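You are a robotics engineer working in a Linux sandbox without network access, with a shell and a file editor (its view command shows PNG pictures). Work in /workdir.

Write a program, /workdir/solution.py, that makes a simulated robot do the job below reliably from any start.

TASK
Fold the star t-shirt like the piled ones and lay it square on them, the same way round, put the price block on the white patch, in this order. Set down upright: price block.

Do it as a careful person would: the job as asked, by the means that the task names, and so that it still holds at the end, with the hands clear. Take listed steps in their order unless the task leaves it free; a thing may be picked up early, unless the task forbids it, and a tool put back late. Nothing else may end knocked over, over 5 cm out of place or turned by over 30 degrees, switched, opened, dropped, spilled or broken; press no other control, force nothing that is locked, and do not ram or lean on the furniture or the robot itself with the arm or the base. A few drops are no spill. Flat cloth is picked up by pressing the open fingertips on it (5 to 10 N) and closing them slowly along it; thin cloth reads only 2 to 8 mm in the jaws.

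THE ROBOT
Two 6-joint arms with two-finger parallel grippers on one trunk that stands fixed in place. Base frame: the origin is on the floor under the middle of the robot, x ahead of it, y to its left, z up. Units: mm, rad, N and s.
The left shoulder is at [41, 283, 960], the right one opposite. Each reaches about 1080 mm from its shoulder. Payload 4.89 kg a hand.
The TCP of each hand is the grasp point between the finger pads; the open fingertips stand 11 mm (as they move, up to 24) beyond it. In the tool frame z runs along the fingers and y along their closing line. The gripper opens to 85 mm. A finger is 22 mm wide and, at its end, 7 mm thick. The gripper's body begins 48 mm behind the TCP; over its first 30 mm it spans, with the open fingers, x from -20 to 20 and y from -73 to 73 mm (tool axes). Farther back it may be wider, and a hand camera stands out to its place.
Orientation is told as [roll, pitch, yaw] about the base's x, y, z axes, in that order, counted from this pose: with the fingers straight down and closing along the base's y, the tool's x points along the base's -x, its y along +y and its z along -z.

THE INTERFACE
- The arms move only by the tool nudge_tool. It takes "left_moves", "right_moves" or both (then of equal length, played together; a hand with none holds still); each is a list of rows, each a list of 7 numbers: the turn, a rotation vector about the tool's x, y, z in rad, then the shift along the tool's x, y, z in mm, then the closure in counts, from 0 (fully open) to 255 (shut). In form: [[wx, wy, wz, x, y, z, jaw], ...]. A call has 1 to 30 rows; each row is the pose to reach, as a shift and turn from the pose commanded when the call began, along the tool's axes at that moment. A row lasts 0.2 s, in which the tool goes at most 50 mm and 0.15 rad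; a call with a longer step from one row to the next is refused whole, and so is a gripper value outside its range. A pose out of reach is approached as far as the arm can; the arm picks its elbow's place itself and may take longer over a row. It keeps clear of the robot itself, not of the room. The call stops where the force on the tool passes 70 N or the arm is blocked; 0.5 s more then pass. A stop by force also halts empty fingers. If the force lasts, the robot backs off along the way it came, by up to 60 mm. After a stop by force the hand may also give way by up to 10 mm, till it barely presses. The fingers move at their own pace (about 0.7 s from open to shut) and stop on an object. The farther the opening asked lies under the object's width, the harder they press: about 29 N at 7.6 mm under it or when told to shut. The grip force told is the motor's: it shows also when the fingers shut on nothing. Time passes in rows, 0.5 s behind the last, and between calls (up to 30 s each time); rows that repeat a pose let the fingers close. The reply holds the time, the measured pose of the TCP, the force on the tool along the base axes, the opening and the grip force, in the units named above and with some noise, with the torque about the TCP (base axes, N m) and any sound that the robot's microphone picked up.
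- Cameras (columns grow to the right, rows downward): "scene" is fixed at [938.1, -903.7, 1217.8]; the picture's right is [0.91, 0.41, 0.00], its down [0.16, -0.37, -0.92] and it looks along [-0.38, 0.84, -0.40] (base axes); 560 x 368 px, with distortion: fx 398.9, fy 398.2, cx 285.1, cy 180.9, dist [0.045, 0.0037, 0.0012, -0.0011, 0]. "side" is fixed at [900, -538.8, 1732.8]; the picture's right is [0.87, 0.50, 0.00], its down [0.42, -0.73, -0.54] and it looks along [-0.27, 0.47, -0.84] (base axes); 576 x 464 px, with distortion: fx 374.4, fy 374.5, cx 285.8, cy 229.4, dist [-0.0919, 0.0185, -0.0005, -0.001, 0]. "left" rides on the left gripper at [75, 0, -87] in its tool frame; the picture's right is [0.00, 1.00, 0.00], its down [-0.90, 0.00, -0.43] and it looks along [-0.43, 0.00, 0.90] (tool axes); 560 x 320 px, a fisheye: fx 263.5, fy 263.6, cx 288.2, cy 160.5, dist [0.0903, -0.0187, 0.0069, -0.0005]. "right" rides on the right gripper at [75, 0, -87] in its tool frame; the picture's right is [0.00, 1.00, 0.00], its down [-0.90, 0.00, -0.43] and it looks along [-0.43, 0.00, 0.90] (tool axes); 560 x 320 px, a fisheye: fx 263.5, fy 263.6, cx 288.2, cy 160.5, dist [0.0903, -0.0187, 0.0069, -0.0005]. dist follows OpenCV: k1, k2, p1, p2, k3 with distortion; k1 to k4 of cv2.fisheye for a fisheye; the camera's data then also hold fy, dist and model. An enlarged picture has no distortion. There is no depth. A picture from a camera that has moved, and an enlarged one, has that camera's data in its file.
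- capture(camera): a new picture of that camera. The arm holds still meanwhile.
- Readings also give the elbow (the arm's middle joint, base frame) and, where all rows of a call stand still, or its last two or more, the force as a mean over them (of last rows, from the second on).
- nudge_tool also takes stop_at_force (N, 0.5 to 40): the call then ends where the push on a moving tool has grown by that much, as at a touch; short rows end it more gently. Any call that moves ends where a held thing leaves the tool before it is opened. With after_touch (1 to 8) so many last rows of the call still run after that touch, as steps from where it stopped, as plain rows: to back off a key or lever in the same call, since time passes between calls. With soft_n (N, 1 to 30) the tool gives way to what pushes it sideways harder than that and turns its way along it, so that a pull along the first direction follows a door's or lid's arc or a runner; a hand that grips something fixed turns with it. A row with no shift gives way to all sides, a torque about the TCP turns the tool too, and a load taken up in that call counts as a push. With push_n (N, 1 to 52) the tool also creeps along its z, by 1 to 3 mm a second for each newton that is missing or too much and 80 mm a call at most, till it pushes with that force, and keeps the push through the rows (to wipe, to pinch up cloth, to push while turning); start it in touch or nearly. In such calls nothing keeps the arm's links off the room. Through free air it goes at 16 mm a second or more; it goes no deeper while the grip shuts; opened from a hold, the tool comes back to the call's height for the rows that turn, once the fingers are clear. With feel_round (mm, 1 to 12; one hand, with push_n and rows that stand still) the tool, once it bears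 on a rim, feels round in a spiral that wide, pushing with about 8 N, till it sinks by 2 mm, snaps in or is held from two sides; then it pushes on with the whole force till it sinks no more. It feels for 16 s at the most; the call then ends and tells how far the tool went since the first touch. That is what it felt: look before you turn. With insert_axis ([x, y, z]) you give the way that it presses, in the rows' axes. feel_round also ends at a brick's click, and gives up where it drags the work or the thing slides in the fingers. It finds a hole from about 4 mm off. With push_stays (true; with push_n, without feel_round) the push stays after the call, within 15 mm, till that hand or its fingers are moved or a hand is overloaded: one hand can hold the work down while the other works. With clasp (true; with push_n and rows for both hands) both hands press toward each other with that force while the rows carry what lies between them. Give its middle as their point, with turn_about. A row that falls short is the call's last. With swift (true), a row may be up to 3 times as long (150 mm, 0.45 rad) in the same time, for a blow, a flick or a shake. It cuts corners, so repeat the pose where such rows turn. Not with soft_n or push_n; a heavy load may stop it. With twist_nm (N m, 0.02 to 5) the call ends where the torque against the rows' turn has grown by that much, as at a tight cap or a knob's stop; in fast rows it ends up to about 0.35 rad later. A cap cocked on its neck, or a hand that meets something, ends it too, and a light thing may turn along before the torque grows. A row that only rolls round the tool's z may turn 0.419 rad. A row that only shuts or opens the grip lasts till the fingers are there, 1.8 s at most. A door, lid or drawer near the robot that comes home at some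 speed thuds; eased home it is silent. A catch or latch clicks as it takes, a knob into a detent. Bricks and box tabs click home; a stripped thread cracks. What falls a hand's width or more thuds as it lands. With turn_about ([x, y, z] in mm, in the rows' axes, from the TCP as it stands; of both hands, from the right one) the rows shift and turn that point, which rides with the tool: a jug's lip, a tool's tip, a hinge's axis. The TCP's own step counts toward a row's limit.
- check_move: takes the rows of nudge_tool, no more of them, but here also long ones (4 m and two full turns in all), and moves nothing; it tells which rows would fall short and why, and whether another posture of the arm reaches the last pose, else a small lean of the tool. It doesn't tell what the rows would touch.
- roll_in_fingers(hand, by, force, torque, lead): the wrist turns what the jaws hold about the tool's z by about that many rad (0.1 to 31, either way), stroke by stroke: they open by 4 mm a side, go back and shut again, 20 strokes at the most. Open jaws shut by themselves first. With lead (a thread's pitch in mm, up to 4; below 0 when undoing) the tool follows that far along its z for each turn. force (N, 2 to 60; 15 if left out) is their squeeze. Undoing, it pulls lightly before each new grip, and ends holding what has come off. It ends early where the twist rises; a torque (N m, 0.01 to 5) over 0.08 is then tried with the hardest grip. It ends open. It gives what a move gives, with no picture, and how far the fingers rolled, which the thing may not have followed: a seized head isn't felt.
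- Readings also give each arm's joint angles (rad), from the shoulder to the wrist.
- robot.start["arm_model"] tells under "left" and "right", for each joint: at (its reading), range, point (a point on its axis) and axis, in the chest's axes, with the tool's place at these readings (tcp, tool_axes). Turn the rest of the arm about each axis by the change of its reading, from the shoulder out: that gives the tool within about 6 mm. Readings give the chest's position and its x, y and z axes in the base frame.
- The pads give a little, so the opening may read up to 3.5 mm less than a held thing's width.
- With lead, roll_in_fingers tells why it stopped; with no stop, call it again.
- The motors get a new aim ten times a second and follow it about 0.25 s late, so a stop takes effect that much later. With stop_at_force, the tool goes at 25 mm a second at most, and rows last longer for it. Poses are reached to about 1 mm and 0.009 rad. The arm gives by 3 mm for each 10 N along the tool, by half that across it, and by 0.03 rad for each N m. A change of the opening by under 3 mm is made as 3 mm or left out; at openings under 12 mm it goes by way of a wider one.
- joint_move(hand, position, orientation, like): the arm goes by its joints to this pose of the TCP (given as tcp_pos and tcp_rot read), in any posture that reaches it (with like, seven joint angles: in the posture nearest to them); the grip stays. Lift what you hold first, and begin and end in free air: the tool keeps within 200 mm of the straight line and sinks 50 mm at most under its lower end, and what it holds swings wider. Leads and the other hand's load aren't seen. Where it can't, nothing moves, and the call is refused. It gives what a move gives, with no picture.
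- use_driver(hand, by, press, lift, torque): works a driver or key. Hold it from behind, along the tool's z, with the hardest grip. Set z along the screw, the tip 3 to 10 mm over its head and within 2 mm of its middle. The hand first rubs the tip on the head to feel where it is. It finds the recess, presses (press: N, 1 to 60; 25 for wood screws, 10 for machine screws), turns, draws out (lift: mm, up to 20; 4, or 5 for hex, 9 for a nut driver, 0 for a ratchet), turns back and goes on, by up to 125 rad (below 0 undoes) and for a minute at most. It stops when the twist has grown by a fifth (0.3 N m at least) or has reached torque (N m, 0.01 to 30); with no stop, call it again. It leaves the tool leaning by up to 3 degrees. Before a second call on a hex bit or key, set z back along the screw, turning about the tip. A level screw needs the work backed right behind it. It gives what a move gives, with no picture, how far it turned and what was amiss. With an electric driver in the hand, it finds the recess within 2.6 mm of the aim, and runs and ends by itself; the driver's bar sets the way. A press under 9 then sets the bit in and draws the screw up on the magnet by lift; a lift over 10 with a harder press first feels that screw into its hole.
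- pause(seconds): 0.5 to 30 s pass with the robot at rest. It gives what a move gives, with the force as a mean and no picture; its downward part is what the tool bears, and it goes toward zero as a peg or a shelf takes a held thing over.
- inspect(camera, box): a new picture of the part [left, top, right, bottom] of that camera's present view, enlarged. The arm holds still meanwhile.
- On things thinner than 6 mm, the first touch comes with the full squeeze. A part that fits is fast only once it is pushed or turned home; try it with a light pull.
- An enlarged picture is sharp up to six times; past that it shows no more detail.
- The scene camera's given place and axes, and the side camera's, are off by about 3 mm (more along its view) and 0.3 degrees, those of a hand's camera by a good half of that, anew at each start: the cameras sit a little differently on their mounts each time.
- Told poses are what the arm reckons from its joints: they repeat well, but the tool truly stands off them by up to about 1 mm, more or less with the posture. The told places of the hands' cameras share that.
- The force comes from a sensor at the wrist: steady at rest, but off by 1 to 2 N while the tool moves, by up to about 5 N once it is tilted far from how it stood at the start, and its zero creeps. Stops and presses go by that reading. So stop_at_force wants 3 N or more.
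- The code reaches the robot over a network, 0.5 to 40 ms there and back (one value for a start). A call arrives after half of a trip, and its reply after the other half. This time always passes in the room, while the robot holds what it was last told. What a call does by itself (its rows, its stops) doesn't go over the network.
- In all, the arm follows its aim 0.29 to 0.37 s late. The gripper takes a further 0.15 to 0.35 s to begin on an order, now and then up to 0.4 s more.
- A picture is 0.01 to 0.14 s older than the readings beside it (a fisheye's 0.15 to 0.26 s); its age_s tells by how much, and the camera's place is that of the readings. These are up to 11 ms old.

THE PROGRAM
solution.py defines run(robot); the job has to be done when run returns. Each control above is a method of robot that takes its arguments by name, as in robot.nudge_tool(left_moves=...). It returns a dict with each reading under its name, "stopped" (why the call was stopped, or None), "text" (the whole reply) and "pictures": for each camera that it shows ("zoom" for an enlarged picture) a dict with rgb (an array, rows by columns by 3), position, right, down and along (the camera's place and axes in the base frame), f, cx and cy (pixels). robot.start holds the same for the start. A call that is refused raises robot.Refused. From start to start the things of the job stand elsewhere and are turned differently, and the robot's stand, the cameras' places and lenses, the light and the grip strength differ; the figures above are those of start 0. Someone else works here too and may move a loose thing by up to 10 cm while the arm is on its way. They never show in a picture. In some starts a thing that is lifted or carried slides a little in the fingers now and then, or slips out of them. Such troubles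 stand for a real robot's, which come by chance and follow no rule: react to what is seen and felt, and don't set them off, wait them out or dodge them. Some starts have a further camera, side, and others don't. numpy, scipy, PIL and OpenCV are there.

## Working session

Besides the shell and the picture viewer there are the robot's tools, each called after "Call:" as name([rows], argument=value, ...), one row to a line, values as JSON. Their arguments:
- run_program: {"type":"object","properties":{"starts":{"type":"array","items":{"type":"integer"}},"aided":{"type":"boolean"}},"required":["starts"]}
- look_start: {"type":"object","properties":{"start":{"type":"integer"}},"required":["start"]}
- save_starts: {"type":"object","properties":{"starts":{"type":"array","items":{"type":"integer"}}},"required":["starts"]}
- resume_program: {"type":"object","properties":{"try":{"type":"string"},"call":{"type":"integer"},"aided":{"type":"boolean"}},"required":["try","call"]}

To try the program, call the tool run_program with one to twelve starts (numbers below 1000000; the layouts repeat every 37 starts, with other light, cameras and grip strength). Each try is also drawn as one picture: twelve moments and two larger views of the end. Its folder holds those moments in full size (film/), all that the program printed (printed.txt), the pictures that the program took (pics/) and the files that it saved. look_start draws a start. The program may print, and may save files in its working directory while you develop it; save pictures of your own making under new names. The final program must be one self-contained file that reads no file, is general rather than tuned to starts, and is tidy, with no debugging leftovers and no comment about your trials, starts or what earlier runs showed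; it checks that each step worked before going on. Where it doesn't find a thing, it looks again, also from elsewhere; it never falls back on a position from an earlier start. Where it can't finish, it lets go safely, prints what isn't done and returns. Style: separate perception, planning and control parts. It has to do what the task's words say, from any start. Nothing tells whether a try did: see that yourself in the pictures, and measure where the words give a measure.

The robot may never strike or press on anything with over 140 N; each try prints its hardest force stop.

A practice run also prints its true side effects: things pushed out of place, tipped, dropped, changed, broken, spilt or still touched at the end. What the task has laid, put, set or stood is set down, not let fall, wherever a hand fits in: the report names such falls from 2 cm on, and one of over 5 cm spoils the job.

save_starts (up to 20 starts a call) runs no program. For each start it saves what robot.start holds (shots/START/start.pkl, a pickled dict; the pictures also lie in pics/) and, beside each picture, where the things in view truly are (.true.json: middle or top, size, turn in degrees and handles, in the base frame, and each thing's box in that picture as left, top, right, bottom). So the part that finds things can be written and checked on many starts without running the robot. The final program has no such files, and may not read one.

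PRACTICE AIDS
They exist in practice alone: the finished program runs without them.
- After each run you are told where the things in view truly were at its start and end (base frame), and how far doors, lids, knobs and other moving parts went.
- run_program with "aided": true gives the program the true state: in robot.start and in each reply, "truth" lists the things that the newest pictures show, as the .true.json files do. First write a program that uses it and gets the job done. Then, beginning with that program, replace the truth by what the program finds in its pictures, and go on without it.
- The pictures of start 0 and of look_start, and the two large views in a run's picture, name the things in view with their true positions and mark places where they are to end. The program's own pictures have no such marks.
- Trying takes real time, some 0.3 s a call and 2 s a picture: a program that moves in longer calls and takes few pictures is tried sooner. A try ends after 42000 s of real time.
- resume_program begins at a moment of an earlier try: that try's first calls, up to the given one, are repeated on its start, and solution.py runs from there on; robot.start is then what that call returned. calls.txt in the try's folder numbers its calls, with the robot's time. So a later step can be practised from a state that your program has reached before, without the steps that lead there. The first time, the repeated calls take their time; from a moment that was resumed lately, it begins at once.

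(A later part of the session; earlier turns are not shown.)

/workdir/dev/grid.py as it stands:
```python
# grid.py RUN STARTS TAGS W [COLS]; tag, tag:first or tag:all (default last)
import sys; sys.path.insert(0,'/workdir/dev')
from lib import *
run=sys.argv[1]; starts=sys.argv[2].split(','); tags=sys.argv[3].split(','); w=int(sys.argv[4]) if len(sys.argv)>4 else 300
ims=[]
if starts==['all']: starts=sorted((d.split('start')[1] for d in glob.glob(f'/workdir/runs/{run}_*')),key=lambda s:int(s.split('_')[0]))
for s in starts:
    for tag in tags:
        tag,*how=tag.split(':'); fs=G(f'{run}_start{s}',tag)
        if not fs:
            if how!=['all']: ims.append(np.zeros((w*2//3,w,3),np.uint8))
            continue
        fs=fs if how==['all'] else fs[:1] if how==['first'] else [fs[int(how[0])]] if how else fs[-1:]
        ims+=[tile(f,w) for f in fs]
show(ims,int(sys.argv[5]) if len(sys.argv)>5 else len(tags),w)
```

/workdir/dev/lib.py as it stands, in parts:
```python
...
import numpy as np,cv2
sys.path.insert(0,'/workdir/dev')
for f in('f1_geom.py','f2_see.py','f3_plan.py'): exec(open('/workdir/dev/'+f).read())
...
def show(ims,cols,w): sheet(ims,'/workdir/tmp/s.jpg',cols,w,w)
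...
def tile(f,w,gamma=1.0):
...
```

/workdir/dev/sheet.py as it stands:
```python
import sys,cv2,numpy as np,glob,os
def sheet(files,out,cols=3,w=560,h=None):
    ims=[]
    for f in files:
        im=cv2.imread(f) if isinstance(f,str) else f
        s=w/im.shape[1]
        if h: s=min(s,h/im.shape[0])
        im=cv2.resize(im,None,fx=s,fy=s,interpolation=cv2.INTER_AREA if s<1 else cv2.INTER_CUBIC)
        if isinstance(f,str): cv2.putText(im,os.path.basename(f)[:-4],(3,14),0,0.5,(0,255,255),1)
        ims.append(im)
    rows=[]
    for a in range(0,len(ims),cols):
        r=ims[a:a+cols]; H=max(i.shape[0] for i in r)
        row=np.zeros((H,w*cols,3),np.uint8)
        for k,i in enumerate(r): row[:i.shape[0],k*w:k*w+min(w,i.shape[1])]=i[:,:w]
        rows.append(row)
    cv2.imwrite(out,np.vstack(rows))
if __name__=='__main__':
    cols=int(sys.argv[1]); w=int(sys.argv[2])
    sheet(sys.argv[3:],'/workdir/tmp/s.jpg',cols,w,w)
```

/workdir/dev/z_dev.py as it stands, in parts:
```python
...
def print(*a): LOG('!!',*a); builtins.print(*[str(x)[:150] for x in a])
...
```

```bash
cd /workdir/runs; ls -d 02*; for d in 021_*; do echo "=== $d"; grep -E "^(==|!!|TIP|fit|pinch|flat|half|PILED |tilts)" $d/log.txt | grep -v "PILED truth" | cut -c1-130 | sed -n '3,200p' | tr '\n' ';' | cut -c1-2200; echo; done
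```

```text
020_start3331
021_start3367
021_start3369
021_start3370
021_start3371
021_start3372
021_start3373
021_start3374
021_start3376
021_start3377
021_start3378
021_start3380
021_start3382
=== 021_start3367
== pick_up;== take_corners;TIP 3 [-11.9, -19.4, -7.3] 256 [190.7, 91.7, 70.7, 242.7];TIP 1 [12.2, -5.2, 3.7] 458 [292.7, 457.7, 440.7, 0.7];== lay_askew;fit 1.0 ([707, 35, 742], -138.5);fit 0.75 ([704, 38, 742], -139.3);== lay_flat;pinch True {'right': 0.0};== double_up;flat hem -436.57 [array([-213.,  143.]), array([-213.        , -120.08703628])];pinch True {'left': 0.0, 'right': 0.0};tilts {'left': 0.0, 'right': 0.0};== lay_on_pile;half waist [-4.6, -221.6] top 3.32 end -8.35 b -163.35 201.79;pinch True {'left': 0.3, 'right': 0.0};tilts {'left': 0.3, 'right': 0.25};!! The shirt is taken up anew: a move ended early: stopped in row 5 (left hand): the held thing left the tool; the commanded pose ;== take_corners;TIP 3 [-39.1, -10.4, -9.3] 310 [208.7, 10.7, 68.7, 292.7];TIP 2 [6.4, 13.4, -3.3] 406 [244.7, 408.7, 398.7, 1.7];== lay_askew;fit 0.55 ([682, 78, 742], -154.1);fit 0.63 ([688, 307, 742], 151.1);!! The shirt is taken up anew: the hands did not hold opposite corners.;== take_corners;TIP 2 [9.3, 7.9, -6.3] 416 [245.7, 405.7, 399.7, 0.7];TIP 0 [18.7, -9.7, 4.7] 450 [454.7, 291.7, -1.3, 405.7];== lay_askew;fit 0.85 ([806, 64, 742], -145.1);fit 0.46 ([758, 169, 742], -167.7);!! The shirt is taken up anew: the hands did not hold opposite corners.;== take_corners;TIP 2 [6.9, 0.9, 2.7] 431 [13.7, 201.7, 432.7, 243.7];TIP 0 [13.6, -0.0, 10.7] 454 [464.7, 294.7, 12.7, 431.7];== lay_askew;fit 0.96 ([750, 63, 742], -145.9);fit 0.6 ([726, 115, 742], -157.0);== lay_flat;pinch True {'right': 0.1};== double_up;!! The shirt is taken up anew: the star is not to be seen.;==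 pick_up;pinch True {'left': 0.0};== take_corners;TIP 0 [24.3, 9.1, 0.7] 451 [450.7, 285.7, -10.3, 429.7];TIP 2 [2.0, -13.8, 7.7] 431 [-0.3, 189.7, 433.7, 285.7];== lay_askew;fit 0.44 ([679, 212, 742], 159.2);fit 0.98 ([735, 310, 742], 139.4);!! The shirt is taken up anew: the hem corner was in the right hand.;!! Not done: folding the shirt, as it did not come out right.;!! Not done: placing the price block, which comes after the shirt.;== withdraw;== return_tub;== withdraw;

=== 021_start3369
== pick_up;== take_corners;TIP 3 [-8.5, -37.9, -4.8] 269 [177.2, 86.2, 175.2, 253.2];TIP 1 [5.1, 18.3, 10.2] 464 [301.2, 472.2, 460.2, 18.2];== lay_askew;fit 0.79 ([746, 125, 742], -158.2);fit 0.69 ([742, 141, 742], -159.6);!! The shirt is taken up anew: the hands did not hold opposite corners.;== take_corners;TIP 3 [27.4, 6.8, 9.2] 425 [228.2, 11.2, 262.2, 427.2];TIP 2 [-3.6, 10.3, -3.8] 396 [248.2, 416.2, 390.2, 4.2];== lay_askew;fit 0.63 ([960, 30, 742], -89.5);fit 0.58 ([849, 365, 742], 126.0);!! The shirt is taken up anew: the hands did not hold opposite corners.;== take_corners;TIP 3 [1.0, -9.7, -3.8] 415 [408.2, 246.2, -4.8, 402.2];TIP 2 [17.1, 5.3, -0.8] 413 [240.2, 412.2, 405.2, 7.2];== lay_askew;fit 0.66 ([714, 38, 742], -144.8);fit 0.61 ([681, 262, 742], 161.5);!! The shirt is taken up anew: the hands did not hold opposite corners.;== take_corners;TIP 0 [7.4, 0.1, 4.2] 427 [430.2, 271.2, 1.2, 392.2];TIP 2 [22.3, 3.7, 7.2] 440 [12.2, 217.2, 445.2, 280.2];== lay_askew;fit 0.49 ([714, 229, 742], 158.5);fit 0.79 ([789, 338, 742], 132.7);!! The shirt is taken up anew: the hands did not hold opposite corners.;== take_corners;TIP 0 [5.2, 4.6, 4.2] 448 [446.2, 281.2, 14.2, 400.2];TIP 2 [23.6, -8.5, 4.2] 440 [15.2, 216.2, 442.2, 296.2];== lay_askew;fit 0.53 ([707, 233, 742], 156.0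);fit 0.97 ([1034, 485, 742], -16.1);!! The shirt is taken up anew: the hem corner was in the right hand.;!! Not done: folding the shirt, as it did not come out right.;!! Not done: placing the price block, which comes after the shirt.;== withdraw;== return_tub;== withdraw;

=== 021_start3370
== pick_up;== take_corners;TIP 3 [-6.9, -39.0, -6.8] 271 [187.2, 91.2, 184.2, 251.2];TIP 2 [18.2, -1.8, -4.8] 478 [312.2, 478.2, 469.2, 18.2];!! The shirt is taken up anew: a move ended early: stopped in row 7 (left hand): the arm was blocked; the commanded pose is now th;== take_corners;TIP 1 [2.8, 4.1, 2.2] 481 [311.2, 480.2, 469.2, 18.2];TIP 3 [-100.7, -33.3, 23.2] 405 [225.2, 3.2, 274.2, 425.2];== lay_askew;fit 0.46 ([764, 145, 741], 158.6);fit 0.56 ([924, 290, 741], 105.1);!! The shirt is taken up anew: the hands did not hold opposite corners.;== take_corners;TIP 3 [24.0, -20.8, 1.2] 428 [223.2, 3.2, 279.2, 423.2];TIP 1 [16.7, -8.1, 4.2] 426 [289.2, 426.2, 341.2, 16.2];== lay_askew;fit 0.82 ([837, -64, 741], -128.6);fit 0.46 ([752, 44, 741], -155.2);!! The shirt is taken up anew: the hands did not hold opposite corners.;== take_corners;TIP 3 [8.6, 9.0, -7.8] 423 [221.2, -2.8, 250.2, 414.2];TIP 2 [63.5, 17.9, -12.8] 434 [264.2, 432.2, 413.2, -2.8];== lay_askew;fit 0.45 ([935, 368, 741], -6.4);fit 0.6 ([994, 311, 741], 102.9);!! The shirt is taken up anew: the hands did not hold opposite corners.;== take_corners;TIP 3 [1.8, -10.3, 2.2] 408 [194.2, -3.8, -21.8, 404.2];TIP 1 [22.6, -12.5, 0.2] 456 [287.2, 454.2, 430.2, 13.2];== lay_askew;fit 0.83 ([739, -41, 741], -137.8);fit 0.69 ([729, -33, 741], -139.4);!! The shirt is taken up anew: the hands did not hold opposite corners.;!! Not done: folding the shirt, as it did not come out right.;!! Not done: placing the price block, which comes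 after the shirt.;== withdraw;== return_tub;== withdraw;

=== 021_start3371
== pick_up;== take_corners;TIP 3 [-12.7, -10.5, -5.4] 278 [181.6, 86.6, 182.6, 268.6];TIP 1 [5.5, -2.9, 5.6] 459 [288.6, 463.6, 443.6, 4.6];== lay_askew;fit 1.0 ([762, -15, 742], -140.8);fit 0.78 ([759, -11, 742], -140.5);== lay_flat;pinch True {'right': 0.0};== double_up;flat hem -429.18 [array([-213.        ,  136.61353345]), array([-213.        , -108.47041343])];pinch True {'left': 0.05, 'right': 0.0};tilts {'left': 0.32, 'right': 0.2};== lay_on_pile;half waist [-7.1, -218.9] top 12.46 end 1.27 b -170.73 211.09;pinch True {'left': 0.3, 'right': 0.0};tilts {'left': 0.32, 'right': 0.25};!! The shirt is taken up anew: a move ended early: stopped in row 6 (left hand): the held thing left the tool; the commanded pose ;== take_corners;TIP 3 [-43.7, 7.0, -9.4] 321 [221.6, -2.4, 45.6, 304.6];TIP 2 [0.6, 12.9, 0.6] 405 [236.6, 405.6, 398.6, 9.6];== lay_askew;fit 0.53 ([709, 37, 742], -159.7);fit 0.65 ([736, 260, 742], 146.3);!! The shirt is taken up anew: the hands did not hold opposite corners.;== take_corners;TIP 1 [6.9, 5.4, 5.6] 396 [229.6, 387.6, 384.6, 12.6];TIP 3 [0.1, -7.7, 5.6] 465 [259.6, 11.6, 299.6, 463.6];== lay_askew;fit 0.5 ([725, 136, 742], 161.6);fit 0.99 ([777, 235, 742], 141.5);!! The shirt is taken up anew: the hem corner was in the right hand.;== pick_up;pinch True {'left': 0.55};== take_corners;TIP 3 [44.6, -57.8, -0.4] 481 [253.6, 70.6, 378.6, 477.6];!! The shirt is taken up anew: a move ended early: stopped in row 7 (right hand): the arm was blocked; the commanded pose is now t;== take_corners;TIP 3 [42.0, -62.3, -3.4] 485 [254.6, 71.6, 378.6, 478.6];!! The shirt is taken up anew: a move ended early: stopped in row 7 (right hand): the arm was blocked; the commanded pose is now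 t;!! Not done: folding the shirt, as it did not come out right.;!! Not done: placing the price block, which comes after the shirt.;== withdraw;== return_tub;== withdraw;

=== 021_start3372
== pick_up;== take_corners;TIP 3 [-14.6, -15.7, -6.3] 262 [186.7, 93.7, 97.7, 247.7];TIP 1 [11.1, -4.4, 11.7] 445 [301.7, 453.7, 443.7, 3.7];== lay_askew;fit 0.88 ([781, 80, 742], -144.4);fit 0.78 ([773, 88, 742], -145.6);== lay_flat;pinch True {'right': 0.2};== double_up;flat hem -409.95 [array([-213.        ,  140.36600617]), array([-213.        , -109.91849042])];pinch True {'left': 0.0, 'right': 0.0};tilts {'left': 0.1, 'right': 0.0};!! The shirt is taken up anew: a move ended early: a pose is out of reach.;== take_corners;TIP 2 [0.9, 13.6, -1.3] 400 [171.7, 363.7, 396.7, 89.7];TIP 0 [3.5, 8.2, 15.7] 435 [449.7, 291.7, 7.7, 399.7];== lay_askew;fit 0.87 ([842, 59, 742], -142.6);fit 0.47 ([791, 157, 742], -161.9);== lay_flat;pinch True {'right': 0.3};!! The shirt is taken up anew: a move ended early: stopped in row 17 (right hand): the held thing left the tool; the commanded pos;== take_corners;TIP 2 [19.8, 9.1, 6.7] 434 [12.7, 222.7, 436.7, 236.7];TIP 0 [2.1, -2.7, 4.7] 439 [434.7, 279.7, 7.7, 383.7];== lay_askew;fit 1.0 ([804, 7, 742], -132.1);fit 0.5 ([734, 98, 742], -152.4);== lay_flat;pinch True {'right': 0.0};== double_up;!! The shirt is taken up anew: the star is not to be seen.;== pick_up;pinch True {'left': 0.0};== take_corners;TIP 3 [-3.6, -3.0, 2.7] 442 [298.7, 47.7, 246.7, 444.7];TIP 1 [16.7, -7.1, 3.7] 433 [264.7, 429.7, 420.7, 14.7];== lay_askew;fit 0.97 ([775, 47, 742], -139.4);fit 0.75 ([770, 52, 742], -140.3);== lay_flat;pinch True {'right': 0.05};== double_up;!! The shirt is taken up anew: the shirt does not lie flat.;== pick_up;pinch True {'left': 0.0};== take_corners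;TIP 3 [7.9, 15.6, 8.7] 452 [230.7, 26.7, 311.7, 446.7];TIP 1 [4.2, -4.1, 2.7] 431 [279.7, 432.7, 355.7, 9.7];== lay_askew;fit 0.79 ([906, 328, 742], 151.5);fit 0.42 ([783, 142, 742], -153.1);!! The shirt is taken up anew: the hands did not hold opposite corners.;!! Not done: folding the shirt, as it did not come out right.;!! Not done: placing the price block, which comes after the shirt.;== withdraw;== return_tub;!! The tub: the load slipped out of a hand.;== withdraw;

=== 021_start3373
== pick_up;== take_corners;TIP 3 [-9.2, -18.0, -6.3] 260 [193.7, 92.7, 77.7, 247.7];TIP 1 [11.2, -2.4, 0.7] 453 [290.7, 450.7, 442.7, 9.7];== lay_askew;fit 0.86 ([691, 63, 742], -147.1);fit 0.74 ([683, 73, 742], -150.2);== lay_flat;pinch True {'right': 0.0};== double_up;flat hem -444.12 [array([-213.,  143.]), array([-213.       , -112.3248974])];pinch True {'left': 0.0, 'right': 0.0};tilts {'left': 0.0, 'right': 0.0};== lay_on_pile;half waist [-0.6, -218.6] top 9.01 end -0.01 b -172.6 201.27;pinch True {'left': 0.3, 'right': 0.0};tilts {'left': 0.3, 'right': 0.15};tilts {'left': 0.35, 'right': 0.3};PILED 12.49 star [3.1, -5.0] 0.69 rim [-106.0, -101.0] [116.9, 95.5];== return_tub;== place_block;== withdraw;

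=== 021_start3374
== pick_up;== take_corners;TIP 3 [-9.9, -11.2, -6.0] 270 [184.0, 69.0, 80.0, 256.0];TIP 1 [4.7, -14.4, 3.0] 453 [290.0, 453.0, 438.0, 3.0];== lay_askew;fit 0.97 ([720, 110, 742], -141.0);fit 0.8 ([715, 116, 742], -142.9);== lay_flat;pinch True {'right': 0.1};== double_up;flat hem -431.52 [array([-213.        ,  137.71801489]), array([-213.        , -116.93814422])];pinch True {'left': 0.0, 'right': 0.0};tilts {'left': 0.0, 'right': 0.1};== lay_on_pile;half waist [-1.4, -211.8] top 17.67 end 9.21 b -198.4 199.17;pinch True {'left': 0.3, 'right': 0.0};tilts {'left': 0.3, 'right': 0.4};tilts {'left': 0.3, 'right': 0.3};PILED 14.66 star [-13.8, -7.7] 6.05 rim [-110.5, -98.6] [114.5, 98.5];== return_tub;== place_block;== withdraw;

=== 021_start3376
== pick_up;== take_corners;TIP 3 [-13.7, -27.0, -3.1] 253 [193.9, 98.9, 99.9, 242.9];TIP 1 [8.4, -8.0, 6.9] 453 [293.9, 456.9, 444.9, 6.9];== lay_askew;fit 1.0 ([613, -79, 741], -140.9);fit 0.71 ([611, -76, 741], -140.2);== lay_flat;pinch True {'right': 0.0};== double_up;flat hem -422.49 [array([-213.        ,  138.18741463]), array([-213.        , -122.85501102])];pinch True {'left': 0.0, 'right': 0.0};tilts {'left': 0.0, 'right': 0.0};== lay_on_pile;half waist [-4.0, -219.9] top 7.17 end -0.59 b -175.86 193.34;pinch True {'left': 0.3, 'right': 0.0};tilts {'left': 0.3, 'right': 0.0};!! The shirt is taken up anew: a move ended early: stopped in row 5 (left hand): the held thing left the tool; the commanded pose ;== take_corners;TIP 3 [-36.1, 15.8, -10.1] 327 [232.9, 14.9, 54.9, 307.9];TIP 2 [-1.1, 13.2, -3.1] 398 [230.9, 387.9, 386.9, 2.9];== lay_askew;fit 0.61 ([588, -32, 741], -154.9);fit 0.64 ([601, 199, 741], 148.9);!! The shirt is taken up anew: the hands did not hold opposite corners.;== take_corners;TIP 2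 [-0.9, 6.9, -3.1] 399 [218.9, 387.9, 386.9, 5.9];TIP 0 [9.0, 2.1, 7.9] 445 [449.9, 282.9, 2.9, 403.9];== lay_askew;fit 0.72 ([742, -134, 741], -125.9);fit 0.5 ([862, 185, 741], 84.0);!! The shirt is taken up anew: the hands did not hold opposite corners.;== take_corners;TIP 2 [12.4, 7.1, 5.9] 431 [14.9, 215.9, 427.9, 280.9];TIP 0 [15.1, -7.5, 5.9] 446 [447.9, 282.9, 15.9, 391.9];== lay_askew;fit 0.91 ([674, -92, 741], -135.8);fit 0.47 ([612, 0, 741], -155.7);== lay_flat;pinch True {'right': 0.0};== double_up;!! The shirt is taken up anew: the star is not to be seen.;== pick_up;pinch True {'left': 0.0};== take_corners;TIP 3 [15.6, 6.9, -7.1] 463 [293.9, 13.9, 288.9, 454.9];TIP 1 [22.7, -6.3, 4.9] 454 [278.9, 454.9, 436.9, -2.1];== lay_askew;fit 0.96 ([621, -79, 741], -138.9);fit 0.78 ([618, -75, 741], -140.3);== lay_flat;pinch True {'right': 0.0};== double_up;flat hem -430.28 [array([-213.,  143.]), array([-213.        , -118.99705972])];pinch True {'left': 0.0, 'right': 0.0};tilts {'left': 0.0, 'right': 0.0};== lay_on_pile;half waist [-4.0, -221.1] top 2.98 end -0.51 b -179.94 204.89;pinch True {'left': 0.3, 'right': 0.0};tilts {'left': 0.3, 'right': 0.0

=== 021_start3377
== pick_up;== take_corners;TIP 3 [-15.2, -19.0, -3.8] 255 [193.2, 87.2, 64.2, 246.2];TIP 1 [19.7, -7.6, 2.2] 456 [276.2, 456.2, 441.2, 6.2];== lay_askew;fit 1.0 ([666, 40, 741], -141.5);fit 0.7 ([663, 43, 741], -141.4);== lay_flat;pinch True {'right': 0.0};== double_up;flat hem -435.74 [array([-213.        ,  141.95552044]), array([-213.        , -116.78930281])];pinch True {'left': 0.0, 'right': 0.0};tilts {'left': 0.0, 'right': 0.0};== lay_on_pile;half waist [-2.3, -219.5] top 3.64 end -12.87 b -164.37 195.61;pinch True {'left': 0.3, 'right': 0.0};tilts {'left': 0.3, 'right': 0.15};tilts {'left': 0.45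, 'right': 0.3};PILED 22.18 star [-0.1, -9.1] -2.98 rim [-107.5, -112.2] [119.2, 100.0];== return_tub;== place_block;== withdraw;

=== 021_start3378
== pick_up;== take_corners;TIP 3 [-17.4, -18.1, -9.1] 250 [184.9, 94.9, 171.9, 236.9];TIP 1 [15.1, -8.6, -1.1] 453 [285.9, 448.9, 432.9, 0.9];== lay_askew;fit 1.0 ([615, 79, 742], -139.9);fit 0.74 ([612, 82, 742], -141.1);== lay_flat;pinch True {'right': 0.0};== double_up;flat hem -439.89 [array([-213.        ,  140.71614242]), array([-213.        , -121.30575913])];pinch True {'left': 0.0, 'right': 0.0};tilts {'left': 0.0, 'right': 0.0};== lay_on_pile;half waist [-3.6, -216.9] top 14.13 end 1.63 b -194.17 209.6;pinch True {'left': 0.3, 'right': 0.0};tilts {'left': 0.3, 'right': 0.05};tilts {'left': 0.3, 'right': 0.3};PILED 16.03 star [-3.8, -3.1] 1.08 rim [-106.0, -106.9] [119.0, 103.0];== return_tub;== place_block;== withdraw;

=== 021_start3380
== pick_up;== take_corners;TIP 3 [-4.7, -11.2, -5.8] 270 [187.2, 94.2, 104.2, 252.2];TIP 1 [4.4, -3.1, 2.2] 457 [286.2, 456.2, 432.2, 3.2];== lay_askew;fit 0.92 ([767, 62, 742], -136.2);fit 0.77 ([763, 68, 742], -136.5);== lay_flat;pinch True {'right': 0.05};== double_up;flat hem -424.27 [array([-213.        ,  139.89310909]), array([-213.        , -105.43383212])];pinch True {'left': 0.0, 'right': 0.0};tilts {'left': 0.3, 'right': 0.24};== lay_on_pile;half waist [-2.9, -214.7] top 10.31 end 2.82 b -176.77 205.3;pinch True {'left': 0.3, 'right': 0.0};tilts {'left': 0.3, 'right': 0.45};tilts {'left': 0.65, 'right': 0.31};PILED 16.56 star [-7.8, 3.0] -1.65 rim [-107.5, -93.5] [116.0, 105.1];== return_tub;== place_block;== withdraw;

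=== 021_start3382
== pick_up;== take_corners;TIP 3 [-11.9, -7.7, -3.7] 268 [181.3, 86.3, 89.3, 258.3];TIP 1 [9.9, -7.3, 2.3] 450 [284.3, 448.3, 432.3, 5.3];== lay_askew;fit 1.0 ([763, -8, 742], -136.1);fit 0.63 ([741, 21, 742], -143.1);== lay_flat;pinch True {'right': 0.0};== double_up;flat hem -432.92 [array([-213.        ,  136.97641224]), array([-213.        , -113.01498165])];pinch True {'left': 0.0, 'right': 0.0};tilts {'left': 0.1, 'right': 0.0};== lay_on_pile;half waist [-3.8, -217.9] top 6.74 end -9.23 b -165.4 201.38;pinch True {'left': 0.3, 'right': 0.0};tilts {'left': 0.3, 'right': 0.3};tilts {'left': 0.97, 'right': 0.3};!! The shirt is taken up anew: a move ended early: a pose is out of reach.;!! The shirt is taken up anew: a move ended early: a pose is out of reach.;== pick_up;pinch True {'right': 0.0};== take_corners;TIP 2 [-64.4, -23.0, -22.7] 288 [100.3, 163.3, 263.3, 155.3];TIP 0 [0.5, 4.1, 5.3] 444 [447.3, 281.3, 3.3, 430.3];== lay_askew;fit 0.64 ([1069, 391, 742], 30.6);fit 0.81 ([763, 273, 742], 138.9);!! The shirt is taken up anew: the hem corner was in the right hand.;== pick_up;pinch True {'left': 0.5};== take_corners;TIP 2 [12.7, 25.3, -4.7] 473 [-9.7, 294.3, 465.3, 288.3];TIP 0 [6.4, -4.6, 1.3] 426 [423.3, 260.3, 8.3, 369.3];== lay_askew;fit 0.88 ([954, 358, 742], 138.1);fit 0.46 ([751, 54, 742], -151.7);== lay_flat;!! The shirt is taken up anew: the cloth is out of reach.;== take_corners;TIP 2 [15.2, 8.8, 0.3] 433 [10.3, 223.3, 430.3, 285.3];TIP 0 [-0.2, -4.6, 2.3] 432 [428.3, 276.3, 2.3, 373.3];== lay_askew;fit 0.96 ([815, -45, 742], -129.4);fit 0.5 ([743, 39, 742], -148.7);== lay_flat;pinch True {'right': 0.0};== double_up;!! The shirt is taken up anew: the star is not to be seen.;!! Not done: folding the shirt, as it did not come out right.;!!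 Not done: placing the price block, which comes after the shirt.;== withdraw;== return_tub;== withdraw;
```

```bash
cd /workdir/runs; for s in 3367 3371 3376 3373 3374 3377 3378 3380 3382; do echo "=== $s"; awk '/^half waist/{c++} c==1{print; n++} n>=11{exit}' 021_start$s/log.txt | grep -E "half|n=|pinch" | cut -c1-190 | sed -n '1p;4,7p'; done; sed -n '/^def side_fold/,/^def /p;/^def lay_pile/,/^def /p' ../dev/a8.py | head -60; grep -n "^def " ../dev/a8.py
```

```text
=== 3367
half waist [-4.6, -221.6] top 3.32 end -8.35 b -163.35 201.79
   t=153.4 r=1451 n=3 l:[684, 237, 768] F[-1.5, -1.1, 6.9] gap 34.7 r:[676, 60, 765] F[-1.0, -0.3, 4.9] gap 42.5  
   t=156.6 r=1516 n=9 l:[684, 238, 769] F[1.3, -1.2, 5.8] gap 7.1 r:[676, 60, 767] F[0.9, 1.5, 7.8] gap 5.3  
pinch True {'left': 0.3, 'right': 0.0}
   t=158.2 r=1548 n=12 l:[707, 239, 894] F[-0.6, 0.9, 0.4] gap 0.0 r:[699, 56, 894] F[-0.2, 0.1, -1.0] gap 4.7 stopped in row 5 (left hand): the held thing left the tool; the commanded pose 
=== 3371
half waist [-7.1, -218.9] top 12.46 end 1.27 b -170.73 211.09
   t=157.4 r=1479 n=3 l:[734, 171, 768] F[-1.0, -0.8, 5.3] gap 34.0 r:[722, -1, 765] F[0.0, 0.3, 6.1] gap 42.4  
   t=160.6 r=1551 n=9 l:[734, 172, 769] F[-1.3, -1.9, 6.3] gap 8.0 r:[721, -1, 767] F[2.8, 3.4, 8.6] gap 6.4  
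pinch True {'left': 0.3, 'right': 0.0}
   t=162.4 r=1591 n=12 l:[770, 171, 916] F[-0.4, -0.8, -1.3] gap 0.0 r:[757, -7, 916] F[0.0, -0.1, -0.9] gap 6.0 stopped in row 6 (left hand): the held thing left the tool; the commanded pos
=== 3376
half waist [-4.0, -219.9] top 7.17 end -0.59 b -175.86 193.34
   t=153.9 r=1540 n=3 l:[588, 118, 768] F[0.1, 0.2, 6.4] gap 34.0 r:[579, -57, 765] F[0.2, 0.3, 3.8] gap 42.2  
   t=157.2 r=1604 n=9 l:[588, 119, 768] F[1.8, -0.4, 6.8] gap 5.5 r:[578, -57, 767] F[1.2, 0.7, 6.3] gap 5.2  
pinch True {'left': 0.3, 'right': 0.0}
   t=158.8 r=1635 n=12 l:[615, 121, 902] F[1.2, 1.9, 1.0] gap 0.0 r:[607, -61, 902] F[0.3, 0.4, -0.9] gap 5.2 stopped in row 5 (left hand): the held thing left the tool; the commanded pose i
=== 3373
half waist [-0.6, -218.6] top 9.01 end -0.01 b -172.6 201.27
   t=151.6 r=1631 n=3 l:[636, 226, 768] F[-0.5, -0.6, 4.0] gap 34.8 r:[638, 47, 766] F[-0.6, -0.7, 7.1] gap 42.5  
   t=154.1 r=1677 n=9 l:[637, 226, 768] F[2.0, -0.3, 6.6] gap 3.7 r:[637, 46, 768] F[0.2, 0.8, 6.5] gap 5.5  
pinch True {'left': 0.3, 'right': 0.0}
   t=157.2 r=1729 n=12 l:[748, 231, 1144] F[-0.1, -0.8, -1.4] gap 3.3 r:[747, 45, 1145] F[0.1, 0.2, -0.3] gap 5.2  
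=== 3374
half waist [-1.4, -211.8] top 17.67 end 9.21 b -198.4 199.17
   t=156.1 r=1537 n=3 l:[683, 298, 769] F[0.4, -0.7, 4.8] gap 34.0 r:[679, 128, 766] F[-1.1, -0.9, 7.2] gap 42.9  
   t=158.7 r=1586 n=9 l:[683, 298, 769] F[-0.2, -0.3, 8.7] gap 4.3 r:[678, 127, 768] F[0.2, 0.9, 6.7] gap 4.3  
pinch True {'left': 0.3, 'right': 0.0}
   t=161.9 r=1640 n=12 l:[793, 300, 1142] F[0.4, -2.8, -1.1] gap 4.1 r:[785, 118, 1141] F[-1.3, 2.1, -1.5] gap 4.3  
=== 3377
half waist [-2.3, -219.5] top 3.64 end -12.87 b -164.37 195.61
   t=153.9 r=1476 n=3 l:[635, 221, 767] F[-1.4, -1.3, 4.4] gap 34.4 r:[635, 43, 765] F[-0.7, -0.7, 5.2] gap 42.4  
   t=156.6 r=1530 n=9 l:[635, 221, 768] F[0.4, -1.7, 6.7] gap 4.4 r:[634, 43, 767] F[1.6, 0.5, 7.1] gap 4.8  
pinch True {'left': 0.3, 'right': 0.0}
   t=159.8 r=1594 n=12 l:[745, 223, 1145] F[-0.7, -2.3, -2.0] gap 4.0 r:[743, 39, 1146] F[-0.7, 1.6, -0.3] gap 4.8  
=== 3378
half waist [-3.6, -216.9] top 14.13 end 1.63 b -194.17 209.6
   t=148.6 r=1367 n=3 l:[580, 274, 768] F[-0.2, -1.0, 2.1] gap 34.0 r:[573, 98, 766] F[-0.4, -0.1, 7.7] gap 42.5  
   t=151.0 r=1420 n=9 l:[580, 274, 768] F[0.7, 0.0, 7.5] gap 6.0 r:[572, 98, 768] F[0.8, 2.0, 6.9] gap 4.8  
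pinch True {'left': 0.3, 'right': 0.0}
   t=154.1 r=1482 n=12 l:[691, 270, 1144] F[-0.5, -2.0, -0.5] gap 2.8 r:[684, 92, 1146] F[0.3, 2.6, -0.6] gap 4.8  
=== 3380
half waist [-2.9, -214.7] top 10.31 end 2.82 b -176.77 205.3
   t=156.4 r=1490 n=3 l:[735, 268, 770] F[-1.3, -0.2, 6.4] gap 34.6 r:[728, 95, 766] F[-1.0, -1.0, 5.2] gap 41.9  
   t=159.6 r=1558 n=9 l:[736, 268, 770] F[-0.8, -2.7, 7.3] gap 4.5 r:[727, 94, 768] F[0.4, 2.8, 6.2] gap 4.5  
pinch True {'left': 0.3, 'right': 0.0}
   t=163.7 r=1631 n=12 l:[847, 268, 1143] F[-0.7, -1.4, -0.1] gap 3.8 r:[831, 88, 1141] F[1.5, 1.3, 0.3] gap 4.5  
=== 3382
half waist [-3.8, -217.9] top 6.74 end -9.23 b -165.4 201.38
   t=157.8 r=1599 n=3 l:[731, 202, 769] F[0.4, -0.2, 5.9] gap 34.6 r:[722, 27, 766] F[-1.0, -0.5, 5.9] gap 42.5  
   t=161.1 r=1667 n=9 l:[731, 201, 769] F[2.1, -0.4, 7.2] gap 2.2 r:[721, 27, 768] F[0.8, 0.7, 7.5] gap 4.0  
pinch True {'left': 0.3, 'right': 0.0}
   t=164.4 r=1725 n=12 l:[840, 202, 1143] F[0.7, -2.5, -0.6] gap 2.2 r:[830, 18, 1142] F[-0.3, 1.4, -0.4] gap 4.0  
1:def back_off(rig,gap=22,back=35,up=100):
4:def shirt_view(rig,h,T,ur,vr,tag,others={},z=Z):
15:def pile_frame(T):
18:def finish(rig,T,P,top):
21:def tilts(rig,T,qs,out,far_hand):
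27:def hang_spot(rig,T):
32:def clear(rig,w):
38:def regrasp(rig,hold,spot,length):
54:def duo(rig,steps_,spreads=((0,0),(0.3,0.2),(0.55,0.35),(0.8,0.5))):
61:def least_tilt(rig,h,q,d,start=0.0):
67:def pinch(rig,spots,push=7):
83:def plan_half(rig,T,S,E,pts):
140:def survey(rig,T,th):
148:def tidy(rig,T,th):
167:def work(rig):
```

```bash
cd /workdir; python3 dev/grid.py 021 3367,3371,3376,3373,3374,3377,3378,3380 lay_on_pile:1 330 4
```

```text
(no output)
```

View /workdir/tmp/s.jpg

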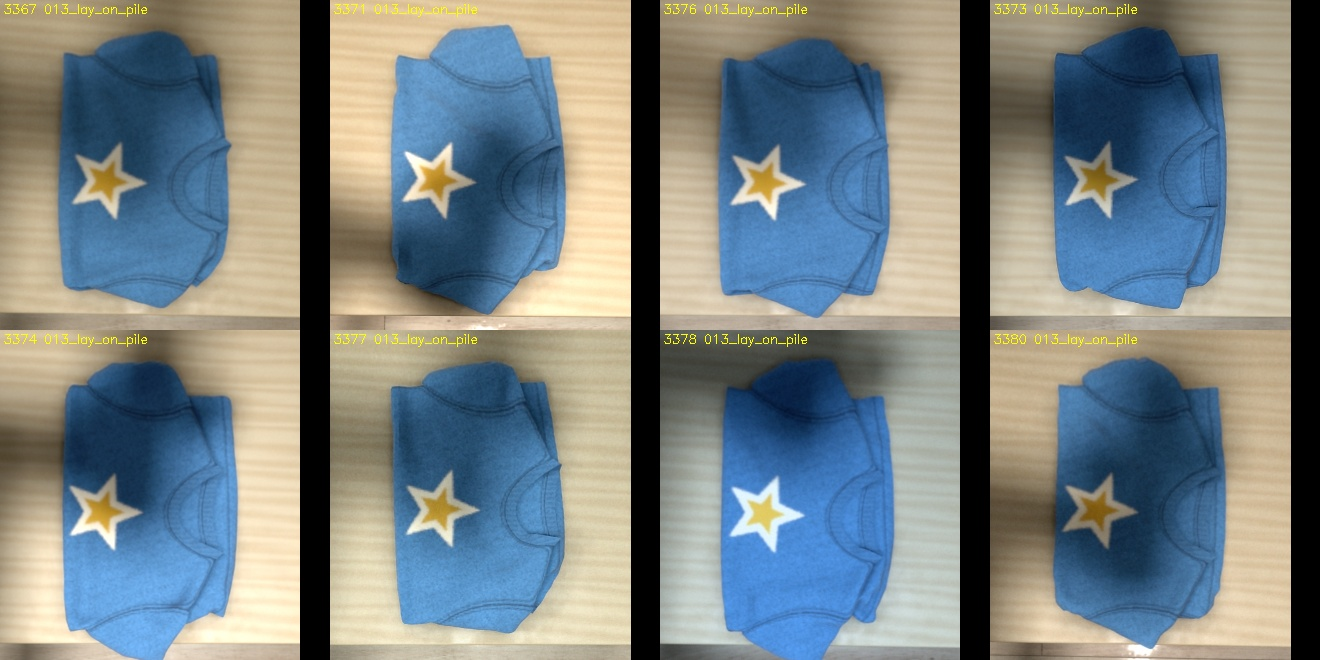

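```bash
cd /workdir; sed -n 83,139p dev/a8.py; sed -n 167,260p dev/a8.py
```

```text
def plan_half(rig,T,S,E,pts):
    q=S.point(-66,-145,Z+2); print('shoulder',T.local(q),E)
    d=T.angle+wrap(S.angle+np.pi-T.angle)
    tl=pinch(rig,{'right':(q,d,30,0,1,0)})['right']
    W=dist(tip(rig,'left'),tip(rig,'right'))-4; print('W',W); V=395
    D={'left':tool_frame(T.angle,0),'right':tool_frame(T.angle+np.pi/2,0)}
    um=far(rig,T,V,380,Z+380,D,E+380); print('um',um)
    F=Frame((tip(rig,'left')+tip(rig,'right'))/2,bearing(tip(rig,'left')-tip(rig,'right'))-np.pi/2)
    rig.move(way(pair(rig,F,0,0,Z+150,W,{'left':D['left'],'right':tool_frame(d,tl)},0.2),pair(rig,T,um-60,V,Z+400,W,D,0.5),pair(rig,T,um,V,Z+400,368,D,0.6)),rest=3); W=368
    rig.move(way(pair(rig,T,um,V,Z+370,W,D,0.6),pair(rig,T,E+100,V,Z+70,W,D,0.4),pair(rig,T,E+20,V,Z+22,W,D,0.2)),speed=200)
    release(rig,HANDS,45)
    sil,t=shirt_view(rig,'left',T,(-60,340),(130,610),'C',others={'right':park(rig,T,'right')})
    S=find_star(sil.view,T.angle-np.pi/2)
    print('star',T.local(S.origin),np.degrees(S.angle-T.angle),S.local(np.array(t['own_corners']+[t['neck']])))
    r=sil.rim_in(S); hem=r[(abs(r[:,1])<95)&(r[:,0]<-300),0].mean(); mid=-219
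    b=r[abs(r[:,0]-mid)<10,1]; lo,hi=max(b.min(),-160),min(b.max(),162); print('hem',hem,'mid edges',lo,hi)
    lo+=16
    while T.local(S.point(mid,lo))[0]<E+16: lo+=3
    qs={'left':S.point(mid,hi-18,Z+3),'right':S.point(mid-3,lo,Z+3)}; d=S.angle+np.pi/2; off=(hi-18+lo)/2
    tilt=pinch(rig,{h:(qs[h],d,32,0,h=='right',0) for h in HANDS})
    W=dist(*qs.values())+6; m=(qs['left']+qs['right'])/2
    def held(F,a,z,s=1): return {h:(F.point(a,k*W/2,Z+z),tool_frame(F.angle+np.pi/2,tilt[h]*(1-s))) for h,k in SIDE.items()}
    F=Frame(m,S.angle); G=Frame(T.point(E+178+off,440),T.angle-np.pi/2)
    rig.move(way({h:lean(rig,h,*x) for h,x in held(F,0,60,0).items()}),speed=200)
    w=duo(rig,[held(F,60,250,0.5),held(G,260,255),held(G,245,215),held(G,85,60),held(G,0,20)])
    rig.move({h:x[:2] for h,x in w.items()},speed=200,rest=4)
    rig.move({h:x[2:] for h,x in w.items()},speed=170)
    back_off(rig); B=-95
    for attempt in range(2):
        sil,t=shirt_view(rig,'left',T,(-60,330),(150,520),'half',others={'right':park(rig,T,'right')},z=Z+3)
        S=find_star(sil.view,T.angle-np.pi/2); r=sil.rim_in(S)
        e=r[(r[:,0]<-185)&(abs(r[:,1])<110)]; sl,ic=np.polyfit(e[:,1],e[:,0],1); fold=ic+sl*B
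        end=r[(r[:,0]>-100)&(abs(r[:,1]+112)<11),0].max()
        print('half',np.degrees(S.angle-T.angle),'fold',ic,sl,'end',end,'truth',S.local(np.array(t['own_corners']+[t['neck']])))
        A={'left':fold+20,'right':VAR['a']}; qs={h:S.point(A[h],B,Z+5) for h in HANDS}; dd={'left':0,'right':VAR['obl']}
        rig.move({'left':[lean(rig,'left',at_height(qs['left']+T.v*60,Z+170),tool_frame(S.angle,0.3),34)]})
        tilt=pinch(rig,{'left':(qs['left'],S.angle,34,0,1,0.3),'right':(qs['right'],S.angle+dd['right'],VAR['span'],2.5+attempt,-1,0)})
        at={h:rig.aim[h] for h in HANDS}
        try: rig.move({'right':[(at['right'][0]+UP*25-S.u*8,),(at['right'][0]+UP*70-S.u*30,)],'left':[(at['left'][0]+UP*15,),(at['left'][0]+UP*30,)]},speed=120,rest=2)
        except Trouble as e: print(e)
        pic=rig.capture('right'); print('PINCH gaps',rig.gap('left'),rig.gap('right'),S.local(np.array(TEE(rig)['own_corners']))); SAVE('peel',pics=[pic],S=S)
        if rig.gap('right')>3.6 and rig.holds('left') or attempt: break
        rig.move({h:[(at[h][0]+UP*20,),(at[h][0]+UP*4,)] for h in HANDS},speed=120); back_off(rig,40)
    P=pile_frame(T); top=788; W=dist(*qs.values())+5; un=ic/2+(A['left']-ic)-3
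    te=least_tilt(rig,'left',P.point(un,-78,top),P.angle,0.3); te=0.7 if te is None else min(te,0.7); print('te',te)
    def at(F,u,v,z,s=1,te=0): return {h:(F.point(u+W*(h=='right'),v,z),tool_frame(F.angle+dd[h]*(1-s*VAR['untwist']),tilt[h]*(1-s)+s*te*(h=='left'))) for h in HANDS}
    H=top+365; F0=Frame(qs['left'],S.angle); rows=[at(F0,0,0,Z+90,0),at(F0,0,70,Z+220,0),at(F0,0,110,H-30,0)]
    rig.move(duo(rig,rows),speed=200); m0=F0.point(W/2,110); m1=P.point(un+W/2,-65)
    def steps(te): return [at(Frame(m0+s*(m1-m0),S.angle+s*wrap(P.angle-S.angle)),-W/2,0,H,s,te) for s in np.arange(1,7)/6]+[at(P,un,v,top+z,1,te) for v,z in((-65,335),(104,168),*VAR['stroke'],(-78,24))]
    w=duo(rig,steps,((0,0.3,te),(0.2,0.3,0.3),(0.35,0.3,0.15),(0.55,0.4,0),(0.8,0.5,0)))
    rig.move({k:x[:6] for k,x in w.items()},speed=200,rest=6); TEE(rig,('scene',))
    pts=[P.point(a,b,Z+c) for a in(-130,130) for b in(-130,130) for c in(0,430)]; snap(rig,'over',pts)
    pts=[P.point(a,b,Z+c) for a in(-130,130) for b in(-130,130) for c in(0,260)]
    rig.move({k:x[6:8] for k,x in w.items()},speed=150,rest=1); snap(rig,'rev',pts)
    rig.move({k:x[8:] for k,x in w.items()},speed=150); snap(rig,'laid',pts)
    back_off(rig,26)
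    finish(rig,T,P,top)
def work(rig):
    th,T=setup(rig); global VAR,EDGE
    k=START()//37
    VAR=dict(obl=(0.48,0.48,0.75)[k%3],a=(-26,-26,-28)[k%3],span=(41,41,46)[k%3],untwist=(0,0.7,0.7)[k%3],stroke=(((60,110),(-20,55)),((76,150),(-50,40)))[k//3%2]); print(VAR)
    E=EDGE=edge_u(rig,T,320)
    survey(rig,T,th)
    u=to_diag(rig,th,T); W=440
    pts=[T.point(a,b,Z+c) for a in(-60,300) for b in(130,660) for c in(0,380)]
    for ue,phi in sorted(((a,b) for a in range(E+310,150,-10) for b in np.arange(0,0.4,0.05)),key=lambda x:-x[0]+100*x[1]):
        F=Frame(T.point(ue,375),T.angle-phi); D={h:tool_frame(F.angle,0) for h in HANDS}
        if all(rig.arm[h].radius(F.point(0,s*W/2))<1065 and can(rig,h,F.point(0,s*W/2,Z+25),D[h]) for h,s in SIDE.items()): break
    for attempt in range(3):
        W=min(450,HANG[0]+20)
        rig.move(way(line(rig,T,u,355,Z+390,W-50,0.8),pair(rig,F,-335,0,Z+355,W-30,D,0.4)),rest=1)
        rig.move(way(pair(rig,F,-325,0,Z+290,W,D,0.3),pair(rig,F,-85,0,Z+70,W,D,0.2),pair(rig,F,0,0,Z+25,W,D,0.2)),speed=200)
        release(rig,['right'],45)
        sil,t=shirt_view(rig,'right',T,(-70,270),(140,580),'diag')
        S,q=sil.fit(outline(-ARMPIT,SHOULDER)); print('fit',q,sil.fit(outline(-SHOULDER,ARMPIT))[1],T.local(S.origin),np.degrees(S.angle-T.angle),S.local(np.array(t['own_corners']+[t['neck']])))
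        if q>0.8: break
        spot=hang_spot(rig,T); rad=tool_frame(rig.arm['left'].outward(spot),0)
        rig.move({'right':park(rig,T,'right')})
        rig.move({'left':[lean(rig,'left',tip(rig,'left')+UP*250-T.u*40,rad,least=0.6),lean(rig,'left',at_height(spot,Z+580),rad,least=1.2)]})
        regrasp(rig,'left',spot,440)
    plan_half(rig,T,S,E,pts)
    tidy(rig,T,th)
```

```bash
cd /workdir; cat > tmp/t_askew.py <<'E'
import sys; sys.path.insert(0,'/workdir/dev')
from lib import *
import re
ims=[]
for run in sys.argv[1].split(','):
  for d in sorted(glob.glob(f'/workdir/runs/{run}_*')):
    log=open(d+'/log.txt').read()
    parts=log.split('== lay_askew')
    fs=sorted(glob.glob(d+'/d/*_lay_askew.pkl'))
    for k,f in enumerate(fs):
        tips=re.findall(r'TIP (\d) \[.*?\] (\d+)',parts[k])[-2:]
        fits=re.findall(r'fit ([\d.]+)',parts[k+1])[:2]
        if k==0 and float(fits[0])>0.9: continue
        im=tile(f,230); cv2.putText(im,f"{tips[0][0]}>{tips[1][0]} {tips[1][1]} {fits[0]} {fits[1]}",(3,28),0,0.42,(0,0,255),1); ims.append(im)
print(len(ims)); show(ims,7,230)
E
python3 tmp/t_askew.py 021
```

```text
28
```

View /workdir/tmp/s.jpg

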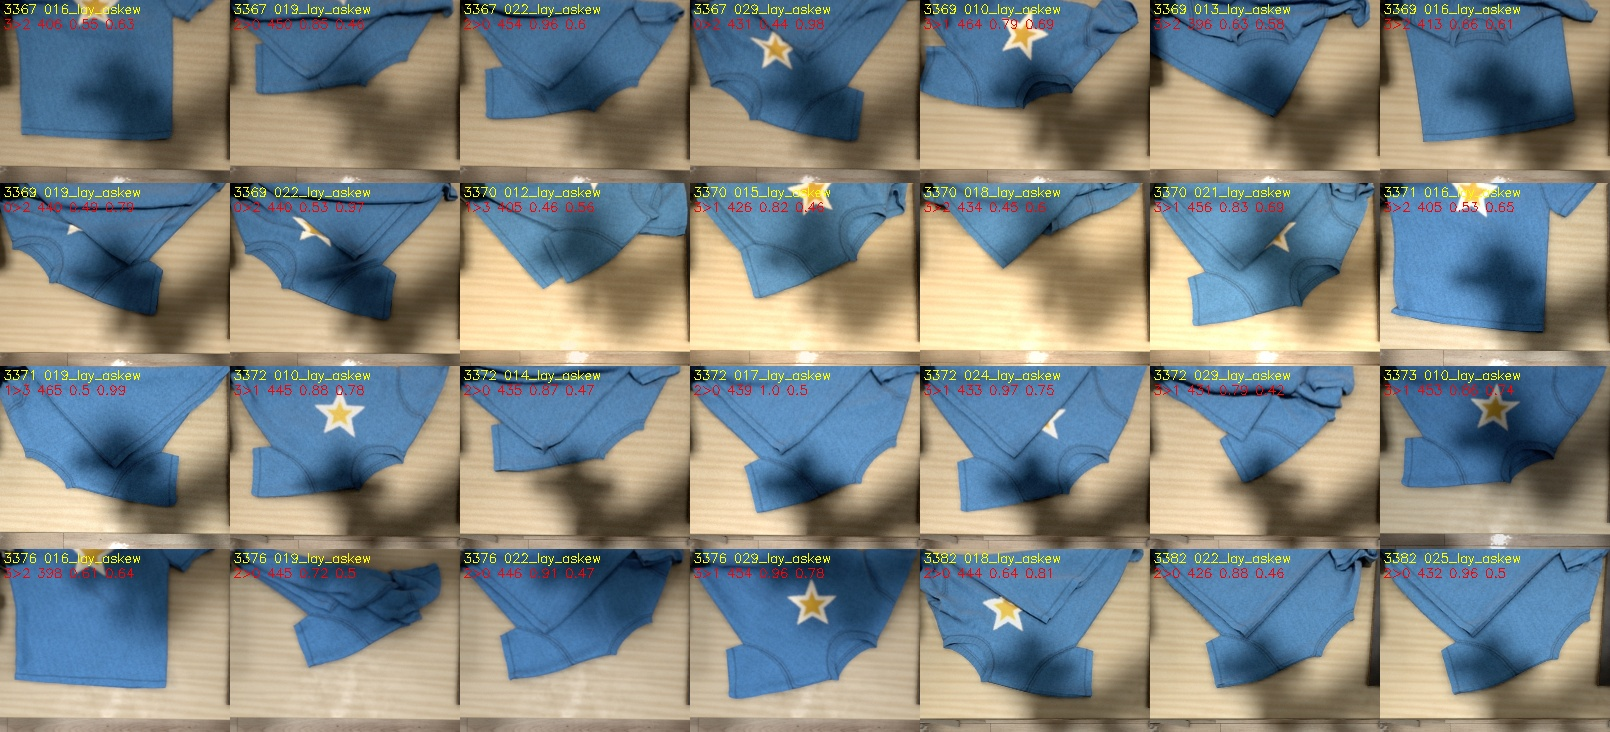

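```bash
cd /workdir; python3 dev/grid.py 021 3367,3372,3376,3382,3371 double_up:all,pick_up:all 300 5; grep -A14 "star is not" runs/021_start3367/log.txt | cut -c1-200; grep -B6 "star is not" runs/021_start3367/log.txt | cut -c1-200;  grep -B3 "flat hem" runs/021_start3367/log.txt | cut -c1-200
```

```text
!! The shirt is taken up anew: the star is not to be seen.
== pick_up
   t=340.6 r=3907 n=6 l:[688, 83, 1230] F[0.0, 0.3, 0.2] gap 85.2 r:[607, -231, 980] F[-0.7, 0.1, -0.1] gap 85.2  
   t=343.4 r=3910 n=10 l:[905, 164, 844] F[-0.6, 0.0, 0.2] gap 40.3  
   t=344.7 r=3915 n=3 l:[905, 165, 774] F[-0.1, 0.1, 0.1] gap 40.3  
   t=352.6 r=3998 n=9 l:[905, 164, 766] F[-2.3, 0.2, 8.0] gap 5.3  
pinch True {'left': 0.0}
== take_corners
   t=356.8 r=4035 n=14 l:[750, 104, 1328] F[-1.9, 1.4, 0.0] gap 3.7 r:[607, -231, 980] F[-0.2, -0.4, -0.4] gap 85.2  
   t=361.5 r=4068 n=20 r:[698, -82, 988] F[-1.3, 0.7, -0.4] gap 85.2  
   t=364.1 r=4084 n=9 r:[584, 59, 989] F[0.0, 0.4, 1.2] gap 85.2  
   t=366.1 r=4096 n=6 r:[617, -19, 874] F[-0.7, 1.3, 0.9] gap 85.2  
TIP 0 [24.3, 9.1, 0.7] 451 [450.7, 285.7, -10.3, 429.7]
   t=370.7 r=4127 n=12 r:[760, 124, 883] F[-0.3, 1.0, 0.3] gap 2.8  
   t=373.2 r=4158 n=8 l:[750, 278, 1173] F[-1.5, -0.2, 0.6] gap 3.7 r:[758, -96, 1172] F[-0.5, 1.5, 0.2] gap 2.8  
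   t=333.8 r=3900 n=13 l:[746, 161, 1205] F[0.3, 0.2, -0.3] gap 85.2 r:[607, -231, 980] F[0.1, 0.6, -0.1] gap 85.2  
   truth [[69, 568], [96, 462], [375, 335], [99, 280], [153, 196]] 0.56 top 44.0
   t=335.9 r=3902 n=6 l:[647, 85, 1303] F[0.0, 0.3, 0.0] gap 85.2 r:[607, -231, 980] F[-0.2, 0.3, -0.4] gap 85.2  
   truth [[69, 568], [96, 462], [375, 335], [99, 280], [153, 196]] 0.56 top 44.0
   t=338.5 r=3905 n=9 l:[686, 214, 1316] F[-0.3, -0.2, -0.1] gap 85.2 r:[607, -231, 980] F[-0.6, 0.2, -0.4] gap 85.2  
   truth [[69, 568], [96, 462], [375, 335], [99, 280], [153, 196]] 0.56 top 44.0
!! The shirt is taken up anew: the star is not to be seen.
   t=117.4 r=1131 n=13 l:[746, 162, 1205] F[0.2, 0.3, 0.0] gap 85.2 r:[607, -232, 977] F[0.3, 0.1, -0.1] gap 85.2  
   truth [[268, 600], [3, 579], [75, 287], [382, 291], [150, 177]] 0.86 top 24.0
seek the star [([747, -41, 742], -86.9), '']
flat hem -436.57 [array([-213.,  143.]), array([-213.        , -120.08703628])]
```

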